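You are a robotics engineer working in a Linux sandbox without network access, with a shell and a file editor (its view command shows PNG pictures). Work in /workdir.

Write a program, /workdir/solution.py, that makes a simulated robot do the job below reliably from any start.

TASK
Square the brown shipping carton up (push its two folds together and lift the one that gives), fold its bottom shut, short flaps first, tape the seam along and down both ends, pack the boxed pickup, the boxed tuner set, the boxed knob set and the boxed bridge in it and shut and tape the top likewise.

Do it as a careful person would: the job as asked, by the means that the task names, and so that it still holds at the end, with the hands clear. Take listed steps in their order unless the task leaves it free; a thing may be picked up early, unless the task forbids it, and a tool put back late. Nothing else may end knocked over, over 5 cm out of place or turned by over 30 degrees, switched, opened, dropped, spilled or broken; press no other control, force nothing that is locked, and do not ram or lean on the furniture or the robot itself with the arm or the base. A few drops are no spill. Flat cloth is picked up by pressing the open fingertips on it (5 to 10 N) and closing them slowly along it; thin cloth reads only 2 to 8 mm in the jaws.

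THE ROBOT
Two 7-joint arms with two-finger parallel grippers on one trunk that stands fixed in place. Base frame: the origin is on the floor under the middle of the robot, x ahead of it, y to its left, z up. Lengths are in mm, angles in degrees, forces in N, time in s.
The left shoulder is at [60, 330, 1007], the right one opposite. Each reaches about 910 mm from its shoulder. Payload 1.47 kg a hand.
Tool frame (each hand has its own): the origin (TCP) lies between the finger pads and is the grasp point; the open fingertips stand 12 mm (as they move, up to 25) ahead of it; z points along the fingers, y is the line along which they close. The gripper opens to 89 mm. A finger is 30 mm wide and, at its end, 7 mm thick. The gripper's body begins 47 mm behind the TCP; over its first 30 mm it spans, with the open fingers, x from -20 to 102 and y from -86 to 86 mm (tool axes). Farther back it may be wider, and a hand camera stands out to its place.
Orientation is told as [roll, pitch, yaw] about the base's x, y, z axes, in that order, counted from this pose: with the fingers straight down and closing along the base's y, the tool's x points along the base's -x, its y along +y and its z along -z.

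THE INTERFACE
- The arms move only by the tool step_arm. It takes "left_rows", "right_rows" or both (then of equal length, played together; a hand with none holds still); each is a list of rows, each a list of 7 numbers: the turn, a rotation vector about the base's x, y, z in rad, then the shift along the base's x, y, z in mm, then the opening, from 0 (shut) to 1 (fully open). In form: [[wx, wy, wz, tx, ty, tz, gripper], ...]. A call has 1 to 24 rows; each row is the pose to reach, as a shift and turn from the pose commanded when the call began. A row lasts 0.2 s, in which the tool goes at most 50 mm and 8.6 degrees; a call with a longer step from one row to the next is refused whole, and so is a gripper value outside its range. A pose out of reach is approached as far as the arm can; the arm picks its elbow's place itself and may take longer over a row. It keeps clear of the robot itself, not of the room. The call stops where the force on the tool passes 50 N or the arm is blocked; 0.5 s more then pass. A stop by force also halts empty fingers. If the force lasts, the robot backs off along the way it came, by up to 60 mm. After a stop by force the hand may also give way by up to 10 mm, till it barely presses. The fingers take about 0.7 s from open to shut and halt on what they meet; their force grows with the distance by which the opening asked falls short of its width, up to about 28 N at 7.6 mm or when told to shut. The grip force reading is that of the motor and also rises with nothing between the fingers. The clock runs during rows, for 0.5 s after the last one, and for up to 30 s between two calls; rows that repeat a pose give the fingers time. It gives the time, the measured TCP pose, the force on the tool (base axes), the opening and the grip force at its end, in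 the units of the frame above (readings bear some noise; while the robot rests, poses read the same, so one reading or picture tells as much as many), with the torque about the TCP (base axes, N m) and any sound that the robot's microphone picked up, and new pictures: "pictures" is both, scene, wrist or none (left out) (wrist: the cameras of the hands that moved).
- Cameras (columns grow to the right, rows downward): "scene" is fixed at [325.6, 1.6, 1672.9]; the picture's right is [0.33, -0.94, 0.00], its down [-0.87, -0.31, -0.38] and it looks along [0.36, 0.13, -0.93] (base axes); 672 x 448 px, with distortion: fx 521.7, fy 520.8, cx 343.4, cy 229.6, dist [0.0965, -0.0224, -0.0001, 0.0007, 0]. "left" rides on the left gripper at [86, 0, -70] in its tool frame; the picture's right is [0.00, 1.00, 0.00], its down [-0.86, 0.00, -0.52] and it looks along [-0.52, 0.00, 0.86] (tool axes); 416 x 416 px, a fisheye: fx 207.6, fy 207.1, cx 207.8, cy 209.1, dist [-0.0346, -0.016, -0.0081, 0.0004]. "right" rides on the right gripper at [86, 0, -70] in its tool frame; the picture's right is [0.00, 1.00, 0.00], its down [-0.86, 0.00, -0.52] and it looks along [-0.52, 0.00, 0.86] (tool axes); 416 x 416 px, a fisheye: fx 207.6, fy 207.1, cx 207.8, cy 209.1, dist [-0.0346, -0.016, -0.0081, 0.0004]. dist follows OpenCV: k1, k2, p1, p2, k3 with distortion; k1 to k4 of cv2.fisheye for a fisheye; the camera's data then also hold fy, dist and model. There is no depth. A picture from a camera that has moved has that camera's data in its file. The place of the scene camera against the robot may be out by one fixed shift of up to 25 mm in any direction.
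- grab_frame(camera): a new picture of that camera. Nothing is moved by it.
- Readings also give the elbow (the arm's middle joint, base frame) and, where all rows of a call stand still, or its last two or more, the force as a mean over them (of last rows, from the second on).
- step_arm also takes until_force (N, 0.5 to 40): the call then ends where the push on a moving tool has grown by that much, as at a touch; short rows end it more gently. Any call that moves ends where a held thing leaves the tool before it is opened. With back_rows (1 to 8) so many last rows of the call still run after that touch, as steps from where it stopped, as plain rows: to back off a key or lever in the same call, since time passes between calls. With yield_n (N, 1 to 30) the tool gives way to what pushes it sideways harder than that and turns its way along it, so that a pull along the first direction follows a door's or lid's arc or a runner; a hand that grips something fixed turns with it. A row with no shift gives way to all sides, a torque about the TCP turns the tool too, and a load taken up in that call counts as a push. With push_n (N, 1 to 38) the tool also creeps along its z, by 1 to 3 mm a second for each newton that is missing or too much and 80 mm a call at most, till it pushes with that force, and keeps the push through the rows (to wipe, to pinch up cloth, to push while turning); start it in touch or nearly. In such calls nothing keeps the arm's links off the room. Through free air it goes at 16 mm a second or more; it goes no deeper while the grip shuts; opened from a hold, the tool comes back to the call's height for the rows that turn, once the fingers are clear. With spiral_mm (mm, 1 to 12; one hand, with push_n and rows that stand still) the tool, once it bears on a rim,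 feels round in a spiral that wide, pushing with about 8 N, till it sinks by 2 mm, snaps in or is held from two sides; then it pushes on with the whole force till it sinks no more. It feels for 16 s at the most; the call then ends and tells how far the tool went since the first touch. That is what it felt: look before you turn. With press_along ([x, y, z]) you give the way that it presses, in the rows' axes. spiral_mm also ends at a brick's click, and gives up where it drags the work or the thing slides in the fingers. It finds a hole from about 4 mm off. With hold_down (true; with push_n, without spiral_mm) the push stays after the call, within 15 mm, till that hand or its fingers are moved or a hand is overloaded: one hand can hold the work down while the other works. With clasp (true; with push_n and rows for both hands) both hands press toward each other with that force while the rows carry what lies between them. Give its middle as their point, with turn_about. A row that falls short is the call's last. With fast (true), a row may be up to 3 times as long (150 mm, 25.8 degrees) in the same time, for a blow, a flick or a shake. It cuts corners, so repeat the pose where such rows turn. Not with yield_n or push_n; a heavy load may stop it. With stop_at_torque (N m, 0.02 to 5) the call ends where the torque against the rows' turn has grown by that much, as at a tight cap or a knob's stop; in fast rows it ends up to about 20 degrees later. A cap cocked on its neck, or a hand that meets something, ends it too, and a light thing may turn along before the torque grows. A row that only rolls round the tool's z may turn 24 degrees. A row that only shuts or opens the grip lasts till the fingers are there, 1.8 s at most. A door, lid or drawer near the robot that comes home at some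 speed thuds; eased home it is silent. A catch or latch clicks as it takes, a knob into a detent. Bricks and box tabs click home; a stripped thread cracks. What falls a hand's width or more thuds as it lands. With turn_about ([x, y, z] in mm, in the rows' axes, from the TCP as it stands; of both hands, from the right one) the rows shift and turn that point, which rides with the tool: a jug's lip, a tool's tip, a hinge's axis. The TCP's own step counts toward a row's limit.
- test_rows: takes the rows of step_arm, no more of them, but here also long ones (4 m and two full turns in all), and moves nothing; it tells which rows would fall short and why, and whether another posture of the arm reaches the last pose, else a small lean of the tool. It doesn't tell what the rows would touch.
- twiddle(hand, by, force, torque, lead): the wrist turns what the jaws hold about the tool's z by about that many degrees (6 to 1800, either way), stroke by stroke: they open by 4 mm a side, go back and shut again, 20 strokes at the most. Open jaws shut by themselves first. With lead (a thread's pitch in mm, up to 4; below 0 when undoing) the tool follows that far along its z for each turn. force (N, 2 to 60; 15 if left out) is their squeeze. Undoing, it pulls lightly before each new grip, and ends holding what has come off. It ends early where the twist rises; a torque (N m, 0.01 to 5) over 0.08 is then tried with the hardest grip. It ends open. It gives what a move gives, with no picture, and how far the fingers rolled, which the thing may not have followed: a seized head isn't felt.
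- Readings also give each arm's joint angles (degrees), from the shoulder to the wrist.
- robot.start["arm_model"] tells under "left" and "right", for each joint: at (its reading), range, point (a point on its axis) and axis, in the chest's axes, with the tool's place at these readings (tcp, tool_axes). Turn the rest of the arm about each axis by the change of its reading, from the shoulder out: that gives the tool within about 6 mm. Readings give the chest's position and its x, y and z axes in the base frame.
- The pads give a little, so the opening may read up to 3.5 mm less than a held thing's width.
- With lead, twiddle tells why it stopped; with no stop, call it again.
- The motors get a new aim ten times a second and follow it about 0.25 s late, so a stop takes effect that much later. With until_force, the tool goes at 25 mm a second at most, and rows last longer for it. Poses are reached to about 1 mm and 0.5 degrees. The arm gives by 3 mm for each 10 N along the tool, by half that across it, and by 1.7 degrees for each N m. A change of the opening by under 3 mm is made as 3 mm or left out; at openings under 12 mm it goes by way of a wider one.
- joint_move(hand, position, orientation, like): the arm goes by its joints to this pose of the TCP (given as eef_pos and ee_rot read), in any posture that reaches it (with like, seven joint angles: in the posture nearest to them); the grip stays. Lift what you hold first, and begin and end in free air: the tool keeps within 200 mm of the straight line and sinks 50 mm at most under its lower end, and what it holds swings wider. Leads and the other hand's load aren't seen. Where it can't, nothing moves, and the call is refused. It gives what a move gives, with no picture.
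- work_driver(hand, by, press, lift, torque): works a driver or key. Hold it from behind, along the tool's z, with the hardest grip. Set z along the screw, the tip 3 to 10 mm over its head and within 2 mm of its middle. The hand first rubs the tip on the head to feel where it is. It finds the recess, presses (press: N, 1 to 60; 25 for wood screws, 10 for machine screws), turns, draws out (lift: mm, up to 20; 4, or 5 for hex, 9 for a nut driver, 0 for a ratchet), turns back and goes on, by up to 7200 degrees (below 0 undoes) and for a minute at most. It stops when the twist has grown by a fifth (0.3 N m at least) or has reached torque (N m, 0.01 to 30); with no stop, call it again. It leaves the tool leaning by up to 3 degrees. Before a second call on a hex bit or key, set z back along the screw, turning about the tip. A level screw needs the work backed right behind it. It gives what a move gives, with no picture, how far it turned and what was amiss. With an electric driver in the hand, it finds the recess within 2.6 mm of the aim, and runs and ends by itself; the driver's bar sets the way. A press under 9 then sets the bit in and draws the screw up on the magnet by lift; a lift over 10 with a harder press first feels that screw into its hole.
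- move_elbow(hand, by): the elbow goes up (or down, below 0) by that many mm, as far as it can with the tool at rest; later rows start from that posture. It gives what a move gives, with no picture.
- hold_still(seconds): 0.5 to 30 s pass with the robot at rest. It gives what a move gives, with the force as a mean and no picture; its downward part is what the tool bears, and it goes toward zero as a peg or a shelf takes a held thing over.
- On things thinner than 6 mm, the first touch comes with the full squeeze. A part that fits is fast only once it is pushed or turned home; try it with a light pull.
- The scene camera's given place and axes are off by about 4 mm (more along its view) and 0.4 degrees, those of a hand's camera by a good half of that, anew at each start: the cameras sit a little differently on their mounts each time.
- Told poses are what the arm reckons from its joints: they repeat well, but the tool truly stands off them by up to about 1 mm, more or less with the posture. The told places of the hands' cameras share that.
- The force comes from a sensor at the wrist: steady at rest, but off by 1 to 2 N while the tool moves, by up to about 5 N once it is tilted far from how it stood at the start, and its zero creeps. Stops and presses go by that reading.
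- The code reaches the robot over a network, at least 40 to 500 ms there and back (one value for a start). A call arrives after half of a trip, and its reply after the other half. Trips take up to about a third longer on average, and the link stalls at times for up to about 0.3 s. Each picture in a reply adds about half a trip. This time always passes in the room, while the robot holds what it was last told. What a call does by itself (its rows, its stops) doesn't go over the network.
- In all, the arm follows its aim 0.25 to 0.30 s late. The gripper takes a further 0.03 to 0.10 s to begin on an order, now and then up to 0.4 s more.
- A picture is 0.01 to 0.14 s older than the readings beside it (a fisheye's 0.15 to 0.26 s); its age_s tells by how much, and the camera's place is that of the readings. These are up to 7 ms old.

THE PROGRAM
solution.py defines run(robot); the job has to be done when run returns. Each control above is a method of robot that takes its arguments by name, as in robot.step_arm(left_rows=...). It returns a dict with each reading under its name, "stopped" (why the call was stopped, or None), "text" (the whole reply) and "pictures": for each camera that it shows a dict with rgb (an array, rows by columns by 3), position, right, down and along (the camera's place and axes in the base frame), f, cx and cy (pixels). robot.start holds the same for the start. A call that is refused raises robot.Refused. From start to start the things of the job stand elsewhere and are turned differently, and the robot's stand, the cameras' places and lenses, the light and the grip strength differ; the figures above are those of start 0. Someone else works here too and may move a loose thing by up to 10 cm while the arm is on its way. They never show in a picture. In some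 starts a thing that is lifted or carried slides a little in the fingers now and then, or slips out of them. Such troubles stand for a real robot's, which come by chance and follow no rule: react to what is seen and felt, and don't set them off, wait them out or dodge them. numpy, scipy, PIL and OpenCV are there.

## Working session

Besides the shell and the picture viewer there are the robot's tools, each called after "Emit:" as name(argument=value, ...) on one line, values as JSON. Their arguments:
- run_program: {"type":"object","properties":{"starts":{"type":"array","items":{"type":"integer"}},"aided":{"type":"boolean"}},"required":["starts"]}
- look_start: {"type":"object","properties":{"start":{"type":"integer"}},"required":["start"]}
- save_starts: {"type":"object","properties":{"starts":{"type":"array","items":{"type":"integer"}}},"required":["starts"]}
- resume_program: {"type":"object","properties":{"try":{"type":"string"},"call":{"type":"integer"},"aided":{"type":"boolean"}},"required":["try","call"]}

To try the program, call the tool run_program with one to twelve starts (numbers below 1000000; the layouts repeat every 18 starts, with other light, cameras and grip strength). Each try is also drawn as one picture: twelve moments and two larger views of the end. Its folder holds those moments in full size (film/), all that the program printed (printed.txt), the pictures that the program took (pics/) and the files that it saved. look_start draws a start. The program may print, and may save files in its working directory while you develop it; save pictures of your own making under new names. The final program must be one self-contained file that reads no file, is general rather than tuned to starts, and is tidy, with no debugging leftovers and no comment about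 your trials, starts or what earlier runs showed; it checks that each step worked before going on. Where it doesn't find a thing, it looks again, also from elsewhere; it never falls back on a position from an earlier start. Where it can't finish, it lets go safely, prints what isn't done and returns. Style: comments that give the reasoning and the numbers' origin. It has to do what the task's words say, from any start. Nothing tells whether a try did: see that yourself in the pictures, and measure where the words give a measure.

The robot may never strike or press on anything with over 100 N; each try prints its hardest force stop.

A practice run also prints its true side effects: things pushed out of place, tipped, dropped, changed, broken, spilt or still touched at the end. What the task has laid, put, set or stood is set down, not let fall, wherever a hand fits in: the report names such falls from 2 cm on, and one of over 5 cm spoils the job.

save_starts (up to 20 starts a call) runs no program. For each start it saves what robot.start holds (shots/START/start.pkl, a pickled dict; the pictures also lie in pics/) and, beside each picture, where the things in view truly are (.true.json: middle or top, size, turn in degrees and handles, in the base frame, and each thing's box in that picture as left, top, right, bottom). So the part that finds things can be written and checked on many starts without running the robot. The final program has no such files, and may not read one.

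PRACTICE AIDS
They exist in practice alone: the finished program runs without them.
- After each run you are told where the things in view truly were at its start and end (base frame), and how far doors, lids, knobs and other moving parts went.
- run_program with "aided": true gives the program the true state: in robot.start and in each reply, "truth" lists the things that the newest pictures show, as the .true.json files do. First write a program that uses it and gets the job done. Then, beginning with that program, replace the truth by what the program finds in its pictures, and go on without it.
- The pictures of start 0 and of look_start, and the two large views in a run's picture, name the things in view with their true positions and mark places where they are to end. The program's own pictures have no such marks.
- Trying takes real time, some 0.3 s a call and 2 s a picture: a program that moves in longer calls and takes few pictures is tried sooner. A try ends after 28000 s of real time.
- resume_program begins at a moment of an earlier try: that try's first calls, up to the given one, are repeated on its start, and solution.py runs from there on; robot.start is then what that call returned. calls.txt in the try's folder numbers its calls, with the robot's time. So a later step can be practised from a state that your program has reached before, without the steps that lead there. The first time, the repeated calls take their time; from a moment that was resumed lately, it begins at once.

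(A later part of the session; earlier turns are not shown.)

```bash
cd /workdir && grep -H "   packed" runs/059_*/dev.txt | tail -8; cat src/p0_head.py
```

```text
runs/059_start137/dev.txt:   packed pickup [0.78, 0.61] ('+1.8 -0.4 +0.7', 765.0, 0)
runs/059_start137/dev.txt:   packed tuner set [0.77, 0.62] ('+2.6 +2.1 +0.1', 764.0, 0)
runs/059_start137/dev.txt:   packed knob set [0.79, 0.64] ('-1.7 +0.3 +0.8', 796.0, 0)
runs/059_start137/dev.txt:   packed bridge [0.75, 0.58] ('+2.9 +0.4 -0.4', 797.0, 0)
runs/059_start140/dev.txt:   packed pickup [0.8, 0.6] ('-0.3 +1.3 +0.4', 765.0, 0)
runs/059_start140/dev.txt:   packed tuner set [0.7, 0.63] ('+0.5 +1.0 +0.3', 764.0, 0)
runs/059_start140/dev.txt:   packed knob set [0.79, 0.62] ('-3.2 -1.5 -1.9', 796.0, 0)
runs/059_start140/dev.txt:   packed bridge [0.8, 0.6] ('+0.9 +1.1 -0.5', 797.0, 0)
"""Set up a shipping carton, tape its bottom, pack four boxes and tape its top.

Lengths are in mm, angles in degrees and forces in N, all in the base frame.
A carton's own axes are e (along the seam, away from the robot) and u (across
it, to the left). Sizes of the carton, the gun, the boxes and the hand were
measured on the things themselves; where they stand is always taken from
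pictures.
"""
import itertools
import math
import re
from collections import namedtuple
from functools import partial

import cv2
import numpy as np
from scipy import ndimage
from scipy.spatial.transform import Rotation

X, Y, Z = np.eye(3)
HANDS = {'left': 1, 'right': -1}        # the side of the robot that each is on
OTHER = {'left': 'right', 'right': 'left'}
TABLE = 740.0

# The carton. Flaps hinge on the middle of the 3.5 mm board.
BOARD = 3.5
HALF_LONG, HALF_WIDE, HALF_HIGH = 108.75, 78.25, 50.5   # outside of the walls
LONG_HINGE, LONG_RISE, LONG_FLAP = 76.5, 51.0, 75.0
SHORT_HINGE, SHORT_RISE, SHORT_FLAP = 107.0, 47.0, 77.0
LID = LONG_RISE + BOARD / 2             # middle of the walls to a shut end
ON_FLAPS = TABLE + LONG_RISE + LONG_FLAP    # height of that middle, bottom up
UPRIGHT = TABLE + LID                       # and standing on the taped bottom
FLOOR = TABLE + 7.5                         # two layers of flaps
FLAT_DEEP, FLAT_WIDE = 126.0, 180.0         # half sizes when it lies flat

# The boxes in the order of packing: size, and the end of the carton they go to.
# Two stacks of equal height (64 mm) leave the most room under the short flaps.
BOXES = {'pickup': ((90, 52, 36), -1), 'tuner set': ((100, 50, 34), 1),
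         'knob set': ((75, 45, 30), 1), 'bridge': ((88, 48, 28), -1)}

# The gun, in the axes of the hand that holds it (x to its tip, y to the
# roller's side, z across it), from the grip just behind the roll.
GUN_HALF = 29.0
ROLLER, ROLLER_RADIUS = np.array([183.5, 33.5, 0.0]), 12.0
ROLL, ROLL_RADIUS = np.array([79.5, -26.5, 0.0]), 55.0
HUB = ROLL - 25.5 * Z                   # the middle of the roll's face that the camera sees
HANDLE_END, HANDLE_HALF = -112.0, 12.0


class Trouble(Exception):
    """A step didn't work; the message says what was seen or felt."""


class FellShort(Trouble):
    """An arm didn't reach its pose, though nothing was in its way."""


class Dropped(Trouble):
    """A held thing left the fingers."""

    def __init__(self, message, where):
        super().__init__(message)
        self.where = where


# ------------------------------------------------------------------ geometry

def sin(degrees):
    return math.sin(math.radians(degrees))


def cos(degrees):
    return math.cos(math.radians(degrees))


def wrap(degrees, period=360):
    return (degrees + period / 2) % period - period / 2


def bearing(v):
    return math.degrees(math.atan2(v[1], v[0]))


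def norm(v):
    return float(np.linalg.norm(v))


def unit(v):
    return np.asarray(v, float) / norm(v)


def turn(axis, degrees):
    return Rotation.from_rotvec(unit(axis) * math.radians(degrees)).as_matrix()


def rotation_vector(R):
    return Rotation.from_matrix(R).as_rotvec()


def axes(z, x):
    """The orientation with this z axis and its x as near to `x` as can be."""
    z = unit(z)
    x = unit(x - z * (x @ z))
    return np.column_stack([x, np.cross(z, x), z])


class Place:
    """Where a thing stands on the table: its middle and its turn about z."""

    def __init__(self, x, y, z, yaw):
        self.c, self.yaw = np.array([x, y, z], float), float(yaw)
        self.e = np.array([cos(yaw), sin(yaw), 0.0])
        self.u = np.cross(Z, self.e)
        self.R = np.column_stack([self.e, self.u, Z])

    def __repr__(self):
        return '(%.0f, %.0f) turned %.0f' % (*self.c[:2], self.yaw)

    def at(self, e=0.0, u=0.0, z=0.0):
        return self.c + self.R @ (e, u, z)

    def raised(self, z):
        return Place(*self.c[:2], z, self.yaw)

    def towards(self, other, share):
        return Place(*(self.c + share * (other.c - self.c)), self.yaw + share * (other.yaw - self.yaw))

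    def off(self, other):
        """About how far its corners lie from those at the other place."""
        return norm((self.c - other.c)[:2]) + abs(wrap(self.yaw - other.yaw, 180))

    def corners(self, *half):
        return self.c + np.array(list(itertools.product(*((-h, h) for h in half)))) @ self.R.T

    def gap(self, points, *half):
        """Least distance of the points from a block here (below 0: inside)."""
        over = np.abs((points - self.c) @ self.R)[:, :len(half)] - half
        outside = np.linalg.norm(np.maximum(over, 0), axis=1)
        return float((outside + np.minimum(over.max(axis=1), 0)).min())


class Box(Place):
    """One of the boxes as it rests: its size along e, u and z, and whether its printed top is up."""

    def __init__(self, name, size, printed, place):
        super().__init__(*place.c, place.yaw)
        self.name, self.size, self.printed = name, np.array(size, float), printed

    def at_place(self, place):
        return Box(self.name, self.size, self.printed, place)


# ------------------------------------------------------------------ the hand

Pose = namedtuple('Pose', 'p R grip', defaults=[None])     # grip None: as it is
JAWS = 89.0
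PAD = 15.0      # half the width of a finger


def tip_length(grip):
    """The fingertips swing forward as the jaws close."""
    return float(np.interp(grip, [0, 0.35, 0.7, 1], [25, 24.5, 21.5, 12]))


def leaning(camera_side, lean=0.0, up=Z):
    """Fingers against `up`, the wrist leaning over to the camera's side."""
    side = unit(camera_side)
    return axes(-cos(lean) * up - sin(lean) * side, side)


def tips(point, R, grip, edge=0.0):
    """The fingers' ends at `point`; `edge` picks a place across their width."""
    return Pose(point - R @ (edge, 0, tip_length(grip)), R, grip)


def touching(point, normal, R, grip):
    """The foremost edge of the fingers on the plane through `point`."""
    ahead = PAD * abs(normal @ R[:, 0]) + (JAWS / 2 * grip + 7) * abs(normal @ R[:, 1])
    return tips(point + ahead * normal, R, grip)


def shifted(pose, by, grip=None):
    return Pose(pose.p + by, pose.R, pose.grip if grip is None else grip)


def moved_with(pose, old, new):
    """A pose planned for a thing at `old`, for the same thing at `new`."""
    R = turn(Z, wrap(new.yaw - old.yaw, 180))
    return Pose(new.c + R @ (pose.p - old.c), R @ pose.R, pose.grip)


def hand_outline(pose):
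    """Points on the outside of the hand and the wrist."""
    w = pose.grip * JAWS
    rings = [(15, w / 2 + 7, tip_length(pose.grip)), (15, w / 2 + 13, -15), (8, 52 + 0.42 * w, -50),
             (30, 54, -50), (34, 54, -105), (37, 54, -160), (42, 42, -205), (48, 48, -250)]
    points = [(i * x, j * y, z) for x, y, z in rings for i in (-1, 0, 1) for j in (-1, 0, 1)]
    camera = itertools.product((75, 110), (-13, 13), (-63, -97))
    plug = itertools.product((-58,), (-15, 15), (-80, -118))
    return pose.p + np.array([*points, *camera, *plug]) @ pose.R.T


def from_shoulder(hand, point):
    return point - (60, 330 * HANDS[hand], 1007)


def stretch(hand, pose):
    """Distance from the shoulder to the wrist; the straight arm makes 649.

    The wrist lies 247 behind the TCP and 76 to the side, which the arm turns
    to the shoulder (both from the arm's model).
    """
    z = pose.R[:, 2]
    v = from_shoulder(hand, pose.p - 247 * z)
    return math.hypot(v @ z, norm(np.cross(v, z)) - 76)


def within_reach(hand, pose):
    """The pose, drawn towards the shoulder as far as the reach needs."""
    home = -unit(from_shoulder(hand, pose.p) * (1, 1, 0))
    while stretch(hand, pose) > 632:
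        pose = shifted(pose, 5 * home)
    return pose


def posture(hand, pose):
    """The joint angles that give a pose with the elbow straight up.

    From the arm's model: upper arm and forearm are 297.7 and 351.2 long and
    cranked by 10.2 and 12.7 degrees. The side to which the wrist's offset points
    depends on the forearm's direction, so a few rounds are needed.
    """
    side, x, z = HANDS[hand], pose.R[:, 0], pose.R[:, 2]
    flange = from_shoulder(hand, pose.p - 247 * z)
    forearm = unit(flange) - 0.7 * Z
    for _ in range(4):
        offset = unit(forearm - z * (forearm @ z))
        wrist = flange - 76 * offset
        reach, out = min(max(norm(wrist), 60), 648), unit(wrist * (1, 1, 0))
        at_shoulder, at_wrist = (math.degrees(math.acos((a * a + reach ** 2 - b * b) / (2 * a * reach)))
                                 for a, b in ((297.7, 351.2), (351.2, 297.7)))
        shoulder = bearing((wrist[2], wrist @ out)) - at_shoulder - 10.2
        elbow = at_shoulder + at_wrist + 22.9
        forearm = sin(shoulder + elbow) * out + cos(shoulder + elbow) * Z
    across = np.array([-out[1], out[0], 0])
    under = cos(shoulder + elbow) * out - sin(shoulder + elbow) * Z
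    return [-side * bearing(out), shoulder, 0, elbow, -side * bearing((z @ under, z @ across)),
            math.degrees(math.acos(np.clip(forearm @ z, -1, 1))), side * bearing((x @ offset, pose.R[:, 1] @ offset))]


def strain(hand, pose):
    """Degrees by which a pose comes near the joints' limits or the wrist's singularity."""
    _, shoulder, _, elbow, roll, bend, spin = posture(hand, pose)
    return sum(max(0, over) for over in (-50 - shoulder, elbow - 168, abs(roll) - 155, 16 - bend, abs(spin) - 160,
                                         (stretch(hand, pose) - 610) / 2))


def twist(hand, pose):
    """The camera's side seen from the shoulder: the last joint's angle (limit 175)."""
    return wrap(bearing(pose.R[:, 0]) - bearing(from_shoulder(hand, pose.p)))


class Arms:
    """Turns lists of poses into rows, and keeps track of what was commanded."""

    def __init__(self, robot):
        self.robot, self.now = robot, robot.start
        self.heard = ''
        self.holding = dict.fromkeys(HANDS)     # the name of what each hand holds,
        self.shut_to = dict.fromkeys(HANDS)     # and the width that it read
        self.clasping = False
        self.sent = {h: self.pose(h) for h in HANDS}
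        self.aim = dict(self.sent)      # differs from `sent` only after a stop

    def pose(self, hand):
        turned = Rotation.from_euler('xyz', self.now[hand + '_ee_rot'], degrees=True).as_matrix()
        return Pose(np.array(self.now[hand + '_eef_pos'], float), turned @ np.diag([-1.0, 1.0, -1.0]),
                    min(1.0, self.width(hand) / JAWS))

    def force(self, hand):
        return np.array(self.now[hand + '_ft_force'], float)

    def width(self, hand):
        return self.now[hand + '_grip_width']

    def _call(self, control, **args):
        try:
            self.now = control(**args)
        except self.robot.Refused as refusal:
            raise Trouble('refused: %s' % refusal) from refusal

    def _rows(self, ways, mm, degrees):
        """Even steps along the ways; both hands reach each of their poses together."""
        last = {h: self.sent[h] for h in ways}
        rows = []
        for i in range(max(map(len, ways.values()))):
            goal = {h: way[min(i, len(way) - 1)] for h, way in ways.items()}
            goal = {h: Pose(g.p, g.R, last[h].grip if g.grip is None else g.grip) for h, g in goal.items()}
            spin = {h: rotation_vector(goal[h].R @ last[h].R.T) for h in ways}
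            count = max(1, *(math.ceil(max(norm(goal[h].p - last[h].p) / mm,
                                           math.degrees(norm(spin[h])) / degrees)) for h in ways))
            for share in np.arange(1, count + 1) / count:
                rows.append({h: Pose(last[h].p + share * (goal[h].p - last[h].p),
                                     Rotation.from_rotvec(share * spin[h]).as_matrix() @ last[h].R,
                                     goal[h].grip) for h in ways})
            last = goal
        return rows

    def _send(self, rows, until):
        args = {h + '_rows': [[*map(float, rotation_vector(row[h].R @ self.sent[h].R.T)),
                               *map(float, row[h].p - self.sent[h].p), float(row[h].grip)]
                              for row in rows] for h in rows[0]}
        if until:
            args['until_force'] = until
        before = {h: self.pose(h) for h in HANDS}
        self._call(self.robot.step_arm, **args)
        self.heard += ' '.join(re.findall(r'heard:.*', self.now['text']))
        stopped = self.now['stopped']
        row = re.search(r'row (\d+)', stopped or '')
        done = min(int(row.group(1)), len(rows)) if row else len(rows)
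        for h, pose in rows[done - 1].items():
            self.sent[h] = self.aim[h] = pose
        if stopped:
            # A stop sets the command of both hands to where they then were.
            for h in HANDS:
                there = self.pose(h) if h in rows[0] else before[h]
                self.sent[h] = Pose(there.p, there.R, self.sent[h].grip)
                if h in rows[0]:
                    self.aim[h] = self.sent[h]
        return stopped, done

    def move(self, mm=40, degrees=8, until=None, **ways):
        """Move the named hands through their poses, `mm` and `degrees` a row.

        With `until`, a push of that many N ends the move; tells if it did.
        """
        ways = {h: [way] if isinstance(way, Pose) else way for h, way in ways.items()}
        self.heard = ''
        rows = self._rows(ways, mm, degrees) if ways else []
        while rows:
            stopped, done = self._send(rows[:24], until)
            self._check_held(stopped or '')
            if stopped:
                self._restore([h for h in HANDS if h not in ways])
                if until and 'as was asked' in stopped:
                    return True
                if 'left the tool' not in stopped:
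                    raise Trouble(stopped)
                # That stop also comes when an empty hand just ends a push.
                rows = self._rows({h: [row[h] for row in rows[done - 1:]] for h in ways}, max(mm, 10), degrees)
            else:
                self._check_reached(ways)
                rows = rows[done:]
        return False

    def _restore(self, hands):
        """Give a hand that was bearing on something its push back after a stop."""
        for h in hands:
            if norm(self.aim[h].p - self.sent[h].p) > 1.5:
                self._send(self._rows({h: [self.aim[h]]}, 10, 4), None)

    def _check_held(self, stopped):
        for h, thing in self.holding.items():
            if thing and ('left the tool' in stopped and h + ' hand' in stopped or self.width(h) < self.shut_to[h] - 2.5):
                self.holding[h] = None
                raise Dropped('the %s left the %s hand' % (thing, h), self.pose(h).p)

    def _check_reached(self, hands):
        for h in hands:
            pose = self.pose(h)
            # The arm gives by 0.6 mm for each N at the most.
            if norm(pose.p - self.sent[h].p) > 5 + 0.9 * norm(self.force(h)):
                self.sent[h] = self.aim[h] = Pose(pose.p, pose.R, self.sent[h].grip)
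                raise FellShort('the %s hand fell short of its pose' % h)

    def both(self, way, **options):
        """Move both hands alike; `way` gives the poses for side 1 (left) or -1."""
        return self.move(**{h: way(side) for h, side in HANDS.items()}, **options)

    def grip(self, hand, grip):
        self.move(**{hand: shifted(self.aim[hand], 0, grip)})
        self.shut_to[hand] = self.width(hand)

    def swing(self, hand, goal):
        """The way to `goal` within reach, turning the wrist round the side that its joint allows."""
        start, way = self.aim[hand], []
        turned = twist(hand, goal) - twist(hand, start)
        count = math.ceil(max(abs(turned) / 31, norm(goal.p - start.p) / 155))
        for share in np.arange(1, count) / max(count, 1):
            p = start.p + share * (goal.p - start.p)
            heading = twist(hand, start) + share * turned + bearing(from_shoulder(hand, p))
            z = start.R[:, 2] + share * (goal.R[:, 2] - start.R[:, 2])
            way.append(within_reach(hand, Pose(p, axes(z, turn(Z, heading) @ X), goal.grip)))
        return way + [goal]

    def elbow_up(self, hand):
        """Undo the drift of the posture, which rows alone let grow, at the pose held."""
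        pose = self.aim[hand]
        if np.abs(np.subtract(self.now[hand + '_joint angles'], posture(hand, pose))).max() > 25:
            self.joint_move(hand, pose)

    def joint_move(self, hand, pose):
        angles = Rotation.from_matrix(pose.R @ np.diag([-1.0, 1.0, -1.0])).as_euler('xyz', degrees=True)
        self._call(self.robot.joint_move, hand=hand, position=pose.p.tolist(), orientation=angles.tolist(),
                   like=[float(a) for a in posture(hand, pose)])
        self.sent[hand] = self.aim[hand] = self.pose(hand)._replace(grip=self.sent[hand].grip)
```

```bash
cd /workdir && cat src/p1a_fit.py src/p1b_find.py
```

```text
# ------------------------------------------------------------------ pictures

class View:
    """A picture from a hand's fisheye camera.

    `hidden` holds groups of points; what lies behind any group reads NaN.
    """

    def __init__(self, picture, hidden=(), shift=0.0, cast=0.0):
        self.at = np.array(picture['position'], float) + shift
        self.R = np.column_stack([picture[axis] for axis in ('right', 'down', 'along')])
        self.focal = np.array([picture['f'], picture['fy']])
        self.middle = np.array([picture['cx'], picture['cy']])
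        self.dist = [*picture['dist'][::-1], 1.0]
        # Brightness, warmth and greenness. As logarithms, light and shade change only the first.
        red, green, blue = np.log(np.asarray(picture['rgb'], np.float32) + 10).transpose(2, 0, 1)
        self.colours = np.dstack([(red + green + blue) / 3, red - blue, green - (red + blue) / 2]) - np.float32(cast)
        self.layers = {}
        free = cv2.circle(np.zeros(red.shape, np.uint8), tuple(map(int, self.middle)), len(red) // 2, 1, -1)
        for points in hidden:
            cv2.fillConvexPoly(free, cv2.convexHull(self.pixels(points).astype(np.int32)), 0)
        self.hidden = cv2.erode(free, np.ones((5, 5), np.uint8)) == 0

    def pixels(self, points):
        local = (points - self.at) @ self.R
        off_axis = np.hypot(local[..., 0], local[..., 1]) + 1e-9
        angle = np.minimum(np.arctan2(off_axis, local[..., 2]), 1.45)     # the lens's formula turns back beyond
        return local[..., :2] * (angle * np.polyval(self.dist, angle ** 2) / off_axis)[..., None] * self.focal + self.middle

    def read(self, pixels, blur=0.7):
        if blur not in self.layers:
            self.layers[blur] = cv2.GaussianBlur(self.colours, (0, 0), blur)
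            self.layers[blur][self.hidden] = np.nan
        table = np.ascontiguousarray(pixels, np.float32).reshape(len(pixels), -1, 2)
        colours = cv2.remap(self.layers[blur], table, None, cv2.INTER_LINEAR, borderValue=(np.nan,) * 3)
        return colours.reshape(*pixels.shape[:-1], 3)

    def colour(self, points):
        return self.read(self.pixels(points))

    def contrast(self, strokes, step):
        """How clear an edge lies under each stroke (three points in a line), from 0 to 1.

        The picture is blurred to about `step` mm. Differences are averaged along a
        stroke with their sign, so that an edge counts and clutter cancels.
        """
        size = step * self.focal[0] / norm(strokes.reshape(-1, 3).mean(axis=0) - self.at)
        blur = 3.0 if size > 5 else 1.5 if size > 2.2 else 0.7
        pixels = self.pixels(strokes)
        along = pixels[..., 2:, :] - pixels[..., :1, :]
        across = along[..., ::-1] * (1, -1) * (blur + 0.6) / (np.linalg.norm(along, axis=-1, keepdims=True) + 1e-6)
        change = (self.read(pixels + across, blur) - self.read(pixels - across, blur)).mean(axis=-2)
        strength = np.linalg.norm(change * (1, 1.5, 2.5), axis=-1)
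        return strength / (strength + 0.3)

    def sees(self, strokes, panels=()):
        """Which strokes are in the picture and not behind a panel (a corner and two sides)."""
        shape, strokes = strokes.shape[:-2], strokes.reshape(-1, 3, 3)
        points = strokes[:, 1]
        seen = np.isfinite(self.colour(strokes)).all(axis=(1, 2))
        for corner, a, b in panels:
            start, way = (np.linalg.solve(np.column_stack([a, b, unit(np.cross(a, b))]), v.T)
                          for v in ((points - corner), (self.at - points)))
            share = -start[2] / (way[2] + 1e-9)
            hit = start[:2] + share * way[:2]
            seen &= ~((np.abs(start[2]) > 2.5) & (share > 0) & (share < 1) & (np.abs(hit - 0.5) < 0.49).all(axis=0))
        return seen.reshape(shape)


def hand_parts(pose):
    """Points on the parts of a hand that its own camera sees."""
    w = pose.grip * JAWS / 2
    blocks = [((-30, -56, -100), (30, 56, -48))]
    for side in (1, -1):
        blocks += [((-15, side * w, -20), (15, side * (w + 11), tip_length(pose.grip))),
                   ((-10, side * w, -60), (10, side * (38 + w), -22))]
    return [pose.p + np.array(list(itertools.product(*np.linspace(*block, 5).T))) @ pose.R.T for block in blocks]


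def line(a, b, length=18):
    """Strokes along a straight edge."""
    count = max(1, round(norm(np.subtract(b, a)) / length))
    return np.linspace(a, b, 6 * count + 1)[1::2].reshape(count, 3, 3)


def circle(middle, radius, count=16):
    """Strokes round a circle in the x-y plane."""
    angles = np.linspace(0, 2 * math.pi, 3 * count, endpoint=False)
    return (middle + radius * np.column_stack([np.cos(angles), np.sin(angles), 0 * angles])).reshape(count, 3, 3)


def borders(panels, length=18):
    return np.vstack([line(*ends, length) for corner, a, b in panels
                      for ends in ((corner, corner + a), (corner, corner + b),
                                   (corner + a, corner + a + b), (corner + b, corner + a + b))])


def faces(size):
    """The panels of a block round the origin."""
    sides = np.diag(np.array(size, float))
    return [(-sides.sum(axis=0) / 2 + far * sides[k], sides[k - 1], sides[k - 2]) for k in range(3) for far in (0, 1)]


def placed(panels, origin, R):
    return [(origin + R @ corner, R @ a, R @ b) for corner, a, b in panels]


def carried(strokes, frame, changes):
    """Strokes given in a frame (origin, axes), for each of several shifts and turns in its own axes."""
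    turns = frame[1] @ Rotation.from_rotvec(np.radians(changes[:, 3:6])).as_matrix()
    moved = (strokes.reshape(-1, 3) @ turns.transpose(0, 2, 1)).reshape(-1, *strokes.shape)
    return moved + (frame[0] + changes[:, :3] @ frame[1].T)[:, None, None]


def fit(views, strokes, frame, reach, panels=(), step=4.0):
    """The frame near `frame` in which the model's strokes lie best on edges, and how well (0 to 1).

    `reach` bounds the three shifts and the three turns. All of it is searched in
    steps of `step` mm; then the steps are halved round the best few, down to 0.3 mm.
    """
    origin, R = frame[:2]
    seen = [(view, strokes[view.sees(origin + strokes @ R.T, placed(panels, origin, R))]) for view in views]
    seen = [(view, own) for view, own in seen if len(own)]
    count = sum(len(own) for _, own in seen)
    if count < 6:
        return Pose(origin, R), 0.0
    arm = np.sqrt((strokes ** 2).sum(axis=2).mean())
    steps = step * np.repeat([1, math.degrees(1 / arm)], 3) * (np.array(reach) > 0)
    changes = np.array(list(itertools.product(*(s * np.arange(-round(r / s), round(r / s) + 1) if r else [0]
                                                for r, s in zip(reach, steps)))), float)
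    neighbours = np.array(list(itertools.product(*((-1, 0, 1) if r else (0,) for r in reach))))
    while True:
        # A stroke that moves out of sight counts as much as one on no edge at all.
        scores = np.concatenate([sum(np.nan_to_num(view.contrast(carried(own, frame, part), step), nan=0.15).sum(axis=1)
                                     for view, own in seen) / count
                                 for part in np.array_split(changes, len(changes) // 1000 + 1)])
        best = changes[np.argsort(-scores)[:16 if step > 2 else 4]]
        if step < 0.45:
            turned = Rotation.from_rotvec(np.radians(best[0, 3:])).as_matrix()
            return Pose(origin + R @ best[0, :3], R @ turned), float(scores.max())
        step, steps = step / 2, steps / 2
        changes = np.unique((best[:, None] + neighbours * steps).reshape(-1, 6).round(6), axis=0)


def fit_place(views, strokes, place, far, turned, panels=(), step=4.0):
    """As `fit`, for a thing that stands on the table."""
    pose, score = fit(views, strokes, (place.c, place.R), (far, far, 0, 0, 0, turned), panels, step)
    return Place(*pose.p, place.yaw + wrap(bearing(pose.R[:, 0]) - place.yaw)), score


def ramp(values, low, high):
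    return np.clip((values - low) / (high - low), 0, 1)


class Plan:
    """What views show of an area (its corners) on the level z, as if seen from straight above."""
    CELL = 3.0

    def __init__(self, views, area, z):
        self.points = self.grid(*area) + z * Z
        colours = np.array([view.colour(self.points) for view in views])
        # Where views overlap, the one that sees the plane most finely counts most.
        weights = np.array([((view.at[2] - z) / np.linalg.norm(self.points - view.at, axis=2) ** 3) ** 2
                            for view in views])[..., None] * np.isfinite(colours)
        self.colours = np.nansum(colours * weights, axis=0) / np.where(weights.any(axis=0), weights.sum(axis=0), np.nan)
        self.bright, self.warm, self.green = np.moveaxis(self.colours, -1, 0)

    def grid(self, low, high):
        xs, ys = (np.arange(a, b + 1, self.CELL) for a, b in zip(low, high))
        return np.stack(np.broadcast_arrays(xs[:, None], ys, 0), axis=2)

    def match(self, terms, radius, yaws, count=1):
        """The best few (place, score) for a shape.

        `terms(e, u)` lists (layer, region, weight): the layer's mean over that region
        of the shape counts so much. What no view shows counts as 0.
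        """
        scores, half = [], self.CELL * math.ceil(radius / self.CELL)
        for yaw in yaws:
            e, u, _ = np.moveaxis(self.grid((-half, -half), (half, half)) @ turn(Z, yaw), -1, 0)
            scores.append(sum(cv2.filter2D(np.float32(np.nan_to_num(layer)), -1, np.float32(weight * region / region.sum()),
                                           borderType=cv2.BORDER_CONSTANT) for layer, region, weight in terms(e, u)))
        best, turned = np.max(scores, axis=0), np.argmax(scores, axis=0)
        peaks = sorted(zip(*np.nonzero(best == ndimage.maximum_filter(best, 7))), key=lambda cell: -best[cell])
        return [(Place(*self.points[cell], yaws[turned[cell]]), float(best[cell])) for cell in peaks[:count]]

    def match_block(self, layer, long, wide, yaws, count=1):
        """As `match`, for a rectangle at whose outline a layer steps from 1 down to 0."""
        def terms(e, u):
            out = np.maximum(np.abs(e) - long / 2, np.abs(u) - wide / 2)
            return [(layer - 0.5, np.abs(out + 8 * s) < 8, s) for s in (1, -1)]
        return self.match(terms, math.hypot(long, wide) / 2 + 24, yaws, count)


# ------------------------------------------------------------------ finding things

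REACHED = (180, -560), (1000, 480)      # corners of the area that the arms reach, with a margin
MAT_DEEP, MAT_WIDE = 225.0, 325.0       # half sizes
FLAPS = {'far': X, 'near': -X, 'left': Y, 'right': -Y}      # the way out through each flap's wall
# How far the upper flaps stand bent in: at first, with the short ones creased, with all creased, and taped.
OPEN, HALF_FOLDED, FOLDED, SHUT = (dict(zip(FLAPS, (short, short, long, long)))
                                   for short, long in ((0, 0), (60, 0), (88, 48), (90, 90)))
TAPE_HALF = 24.0


def around(place, radius):
    return place.c[:2] - radius, place.c[:2] + radius


def best_of(fits, least):
    """The thing of the best (thing, score), or None if that score is under `least`."""
    thing, score = max(fits, key=lambda found: found[1], default=(None, 0))
    return thing if score > least else None


def mat_colour(view):
    """The grey mat shows a camera's colour cast: it is the coolest of the large areas before the robot."""
    colours = Plan([view], ((380, -250), (780, 200)), TABLE).colours.reshape(-1, 3)
    colours = colours[np.isfinite(colours[:, 0])]
    return np.median(colours[np.abs(colours[:, 1] - np.percentile(colours[:, 1], 20)) < 0.1], axis=0)


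def find_mat(views):
    plan = Plan(views, REACHED, TABLE)
    return best_of(plan.match_block(ramp(-plan.warm, -0.28, -0.12), 2 * MAT_DEEP, 2 * MAT_WIDE, [0]), 0.15)


def find_leaflet(views, mat):
    """The middle of the line where the white leaflet stands behind the mat."""
    plans = [Plan([view], (mat.at(100, -400)[:2], mat.at(390, 450)[:2]), TABLE) for view in views]
    # Glare is white too, but not from every side.
    white = np.fmin.reduce([ramp(plan.bright - plan.warm, 0.15, 0.4) for plan in plans]) - 0.5
    return best_of(plans[0].match(lambda e, u: [(white, (np.abs(u) < 200) & (np.abs(e - 12 * s) < 12), s) for s in (1, -1)],
                                  205, range(-20, 21, 2)), 0.5)


def flat_strokes():
    """The upper layer of the flat carton, its short panel towards +u: outline and slots.

    The long panel lies level, 12 mm up; the short one slopes down from it to 7.
    """
    def at(e, u):
        return e, u, float(np.interp(u, [30, FLAT_WIDE], [12, 7]))

    edges = [(at(-50, u), at(50, u)) for u in (-FLAT_WIDE, FLAT_WIDE)]
    for s in (1, -1):
        for reach, near, far in ((FLAT_DEEP, -176, 27), (FLAT_DEEP - 2, 32, 176)):
            corners = [at(s * 51, near), at(s * reach, near), at(s * reach, far), at(s * 51, far)]
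            edges += zip(corners, corners[1:])
    return np.vstack([line(*edge) for edge in edges])


def find_flat(views, area, last=None):
    """The flat carton, with u towards its short upper panel."""
    plan = Plan(views, area, TABLE + 10)
    blocks = plan.match_block(ramp(plan.warm, 0.12, 0.28), 2 * FLAT_DEEP, 2 * FLAT_WIDE, range(-90, 90, 4), 2)
    guesses = [Place(*rough.c[:2], TABLE, wrap(rough.yaw + half)) for rough, _ in blocks for half in (0, 180)]
    return best_of((fit_place(views, flat_strokes(), guess, 12, 4) for guess in guesses + [last] if guess), 0.36)


def flap_panel(name, angle, up=1):
    """A flap of the standing carton, bent in by `angle`; `up` is -1 for those underneath."""
    out = FLAPS[name]
    hinge, rise, long, half = ((SHORT_HINGE, SHORT_RISE, SHORT_FLAP, 72) if out[0]
                               else (LONG_HINGE, LONG_RISE, LONG_FLAP, 102))
    along = half * np.cross(Z, out)
    return hinge * out + up * rise * Z - along, 2 * along, long * (up * cos(angle) * Z - sin(angle) * out)


def carton_panels(carton, angles):
    """Walls and flaps of the standing carton, with the upper flaps at these angles."""
    walls = faces(2 * np.array([HALF_LONG, HALF_WIDE, HALF_HIGH + 1]))[:4]
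    under = [flap_panel(name, 0, -1) for name in FLAPS if carton.c[2] > UPRIGHT + 1]
    return walls + under + [flap_panel(name, angle) for name, angle in angles.items()]


def find_carton(views, last, states):
    """(place, state) of the standing carton, its flaps being about as in one of these states.

    Shifted along a wall, half of the edges still match. So it is not only sought
    near its last place but also, more coarsely, as far as someone may have moved it.
    """
    fits = []
    for state in states:
        panels = carton_panels(last, state)
        rough, _ = fit_place(views, borders(panels, 45), last, 110, 16, panels, step=9)
        for guess in (last, rough) if rough.off(last) > 10 else (last,):
            place, score = fit_place(views, borders(panels), guess, 16, 6, panels)
            fits.append(((place, state), score))
    return best_of(fits, 0.28)


def flap_angle(views, carton, angles, name):
    """How far a flap is bent in: where every view shows its free edges, and board within them."""
    others = placed(carton_panels(carton, {k: a for k, a in angles.items() if k != name}), carton.c, carton.R)
    tried = np.arange(-16, 100, 2)
    panels = placed([flap_panel(name, angle) for angle in tried], carton.c, carton.R)
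    edges = np.array([np.vstack([line(c + up, c + up + along, 12), line(c + 0.3 * up, c + up, 10),
                                 line(c + along + 0.3 * up, c + along + up, 10)]) for c, along, up in panels])
    face = np.array([np.vstack([line(c + k * up, c + k * up + along, 12) for k in (0.6, 0.85)]) for c, along, up in panels])
    scores = 1.0
    for view in views:
        bright, warm, _ = np.moveaxis(view.colour(face[:, :, 1]), -1, 0)
        scores *= np.where(view.sees(edges, others), view.contrast(edges, 1.5), 0.3).mean(axis=1)
        scores *= np.where(view.sees(face, others), ramp(warm, 0.1, 0.25) * ramp(bright, -1.5, -1.2), 1).mean(axis=1)
    # Edges behind the carton can line up by chance, so a surprise has to be clearly better.
    return int(tried[np.argmax(np.nan_to_num(scores) ** (1 / len(views)) + 0.06 * (np.abs(tried - angles[name]) < 15))])


def tape_shows(views, start, end, across):
    """Whether both edges of a strip of tape run all the way from `start` to `end`, within 10 mm."""
    edges = np.array([[line(start, end, 16) + (off + s * TAPE_HALF) * across for s in (1, -1)] for off in range(-10, 11)])
    # Glare or a finger may spoil one view or one edge, but hardly all at the same place.
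    contrasts = np.nan_to_num([view.contrast(edges, 1.5) for view in views])
    return contrasts[:, contrasts.mean(axis=(0, 2, 3)).argmax()].max(axis=(0, 1)).min() > 0.25


def gun_strokes():
    """The lying gun (u is the roll's side): rim of the roll, ring round its red hub, roller and handle."""
    return np.vstack([roll_strokes(16) + HUB * (1, -1, -1), circle(ROLLER * (1, -1, 0) + 27 * Z, ROLLER_RADIUS, 6),
                      *(line((HANDLE_END + 6, u, 8), (18, u, 8), 10) for u in (-HANDLE_HALF, HANDLE_HALF))])


def roll_strokes(count):
    return np.vstack([circle(np.zeros(3), radius, count) for radius in (36, 38, ROLL_RADIUS - 0.5)])


def find_gun(views, area, last=None):
    plan = Plan(views, area, TABLE + 48)
    red = ramp(-plan.green, 0.08, 0.2)

    def terms(e, u):
        hub = np.hypot(e - ROLL[0], u + ROLL[1])
        handle = np.maximum(np.abs(e + 47) - 65, np.abs(u) - HANDLE_HALF)
        return [(red, (hub < 35) | (handle < 0), 1), (red, (np.abs(hub - 46) < 7) | (np.abs(handle - 12) < 6), -1)]

    guesses = [rough.raised(TABLE + GUN_HALF) for rough, _ in plan.match(terms, 150, range(-180, 180, 5))]
    return best_of((fit_place(views, gun_strokes(), guess, 9, 6, step=3) for guess in guesses + [last] if guess), 0.58)


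def box_strokes(size, printed):
    """A box's edges and, on its printed top, the white stripe and the round logo."""
    long, wide, high = size
    strokes = [borders(faces(size)[:4], 12)]
    if printed:
        strokes += [line((-long / 2, wide / 4, high / 2), (long / 2, wide / 4, high / 2), 12),
                    circle((0.32 * wide - long / 2, -wide / 8, high / 2), wide / 4, 10)]
    return np.vstack(strokes)


def inks(colours):
    """How far colours (against the mat's) are those of the blue, the red and the green box, from 0 to 1."""
    _, warm, green = np.moveaxis(colours, -1, 0)
    return {'pickup': ramp(-warm, 0.2, 0.4), 'tuner set': ramp(-green, 0.08, 0.2),
            'knob set': ramp(green - 0.3 * np.abs(warm), 0.06, 0.16)}


def ink(colours, name):
    """1 where colours are those of this box, -1 where they are another's."""
    bright, warm, _ = np.moveaxis(colours, -1, 0)
    black = ramp(-bright, 0, 0.3) * ramp(-warm, -0.3, -0.1)        # shadows are dark too, but warm
    shown = inks(colours)
    own, others = shown.pop(name, black), np.max([*shown.values()], axis=0)
    return own * (1 - others) - others


def dyed(views, box):
    """How clearly a box's ink shows on any of its faces, since glare may wash one out. The black box shows none."""
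    shares = np.linspace(0.25, 0.75, 5)
    points = np.array([[corner + i * a + j * b for i in shares for j in shares]
                       for corner, a, b in placed(faces(box.size), box.c, box.R)])
    shown = {name: np.nan_to_num(part).mean(axis=-1).max()
             for name, part in inks(np.array([view.colour(points) for view in views])).items()}
    return ramp(shown[box.name], 0, 0.5) if box.name in shown else 1 - ramp(max(shown.values()), 0.5, 1)


def marked(views, box):
    """How clearly the stripe and the logo stand out from a box's top. A plain top tells half as much."""
    long, wide, high = box.size
    along = np.linspace(-1, 1, 8)
    parts = ([box.at((0.125 + 0.275 * e) * long, u * wide, high / 2) for e in along for u in (-0.3, -0.15, 0, 0.15)],
             [box.at(0.42 * e * long, u * wide, high / 2) for e in along for u in (0.33, 0.42)],
             box.c + circle((0.32 * wide - long / 2, -wide / 8, high / 2), wide / 6, 4).reshape(-1, 3) @ box.R.T)
    ground, stripe, logo = (np.ma.masked_invalid([view.colour(np.array(part)) for view in views]).mean(axis=1) for part in parts)
    clearness = (np.minimum(stripe, logo) - ground)[:, 0] / 0.4 if box.printed else ink(ground, box.name) / 2
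    return np.clip(clearness.filled(0).max(), 0, 1)


def fit_box(views, rough, far, turned):
    """(box, score) near a rough guess. Edges alone would not tell one box from another, or from a shadow."""
    place, score = fit_place(views, box_strokes(rough.size, rough.printed), rough, far, turned, faces(rough.size), 2.5)
    box = rough.at_place(place)
    return box, 0.7 * score + 0.2 * dyed(views, box) + 0.1 * marked(views, box)


def find_box(views, area, name, gun, last, tumbled, least):
    """A box that lies with its printed top up or, if it may have tumbled, on any long face."""
    long, wide, high = BOXES[name][0]

    def terms(e, u):
        top = (np.abs(e) < long / 2) & (np.abs(u) < wide / 2)
        logo = np.hypot(e - 0.32 * wide + long / 2, u + wide / 8) < wide / 4
        return [(light, top & (u > wide / 4), 0.3), (light, logo, 0.3),
                (ink(plan.colours, name) - 0.6 * light, top & (u < wide / 4) & ~logo, 1)]

    plan = Plan(views, area, TABLE + high)
    light = np.tanh((plan.bright - ndimage.gaussian_filter(np.nan_to_num(plan.bright), 5)) / 0.25)
    guesses = [Box(name, (long, wide, high), True, place.raised(TABLE + high / 2))
               for place, _ in plan.match(terms, 57, range(-180, 180, 12), 5)]
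    for size in ((long, wide, high), (long, high, wide)) if tumbled else ():
        plan = Plan(views, area, TABLE + size[2])
        guesses += [Box(name, size, False, place.raised(TABLE + size[2] / 2))
                    for place, _ in plan.match_block(ink(plan.colours, name), *size[:2], range(0, 180, 12), 3)]
    # The gun's red handle and round hub look much like a box's print.
    taken = [*gun_outline(gun), gun.at(ROLL[0], -ROLL[1])] if gun else []
    guesses = [guess for guess in guesses if all(norm(guess.c - point) > 33 for point in taken)]
    return best_of((fit_box(views, guess, 10, 12) for guess in guesses + [last] if guess), least)


def hand_strokes():
    """The open fingers' outline and the double rim of the gripper's body, in the tool frame."""
    edges = []
    for s in (1, -1):
        edges += [line((-12.9, s * 44.4, -20), (-12.9, s * 44.4, 6), 7), line((-10, s * 44.4, 10.1), (10, s * 44.4, 10.1), 7),
                  line((14, s * 46, 12.3), (14, s * 50, 12.3)), line((14, s * 53.2, 7), (14, s * 54.5, -12), 7)]
        edges += [line((33, 0, z), (33, s * 30, z - 0.7), 15) for z in (-50.1, -51.5)]
    return np.vstack(edges)


class Eyes:
    """The two hand cameras. They come much closer to the work than the scene camera does."""

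    def __init__(self, robot, arms):
        self.robot, self.arms = robot, arms
        self.mount = dict.fromkeys(HANDS, np.zeros(3))      # a camera's true place against its told one, in the tool frame
        self.cast = dict.fromkeys(HANDS, 0.0)

    def picture(self, hand):
        reply = self.robot.grab_frame(camera=hand)
        self.arms.now = {**self.arms.now, **reply}
        return reply['pictures'][hand]

    def view(self, hand, hide=(), picture=None):
        picture = picture or self.picture(hand)
        own = self.arms.pose(hand)
        hidden = [*hand_parts(own), hand_outline(self.arms.pose(OTHER[hand])), *hide]
        return View(picture, hidden, own.R @ self.mount[hand], self.cast[hand])

    def views(self, hide=()):
        return [self.view(hand, hide) for hand in HANDS]

    def calibrate(self, hand):
        """Each camera sits a few mm off its told place; where its own open fingers appear shows by how much."""
        picture = self.picture(hand)
        pose = self.arms.pose(hand)
        seen, score = fit([View(picture)], hand_strokes(), pose, (9, 9, 9, 0, 0, 0), step=1.5)
        if score < 0.5:
            raise Trouble('the %s camera does not show its fingers' % hand)
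        self.mount[hand], self.cast[hand] = (pose.p - seen.p) @ pose.R, 0.0
        self.cast[hand] = mat_colour(self.view(hand, picture=picture))

    def gun_seat(self, last):
        """The gun's pose in the right tool frame, from its roll just under the camera, or None.

        It slides along its handle and swings about the pads far more easily than it shifts
        across them, and the picture hardly tells a swing from that shift; so the shift is sought last.
        """
        picture = self.picture('right')
        hand = self.arms.pose('right')
        views = [View(picture, hand_parts(hand), hand.R @ self.mount['right'])]
        seat = (hand.p + hand.R @ last.p, hand.R @ last.R)
        rough = best_of((fit(views, roll_strokes(24) + HUB, (seat[0] + slid * seat[1][:, 0], seat[1]), (9, 2, 0, 0, 14, 0), step=2)
                         for slid in (0, -15, 15, 30, 45, 60)), 0.42)
        if not rough:
            return None
        hub, _ = fit(views, roll_strokes(24), (rough.p + rough.R @ HUB, rough.R), (1, 1, 1, 0, 1, 0), step=1)
        return Pose((hub.p - hub.R @ HUB - hand.p) @ hand.R, hand.R.T @ hub.R)
```

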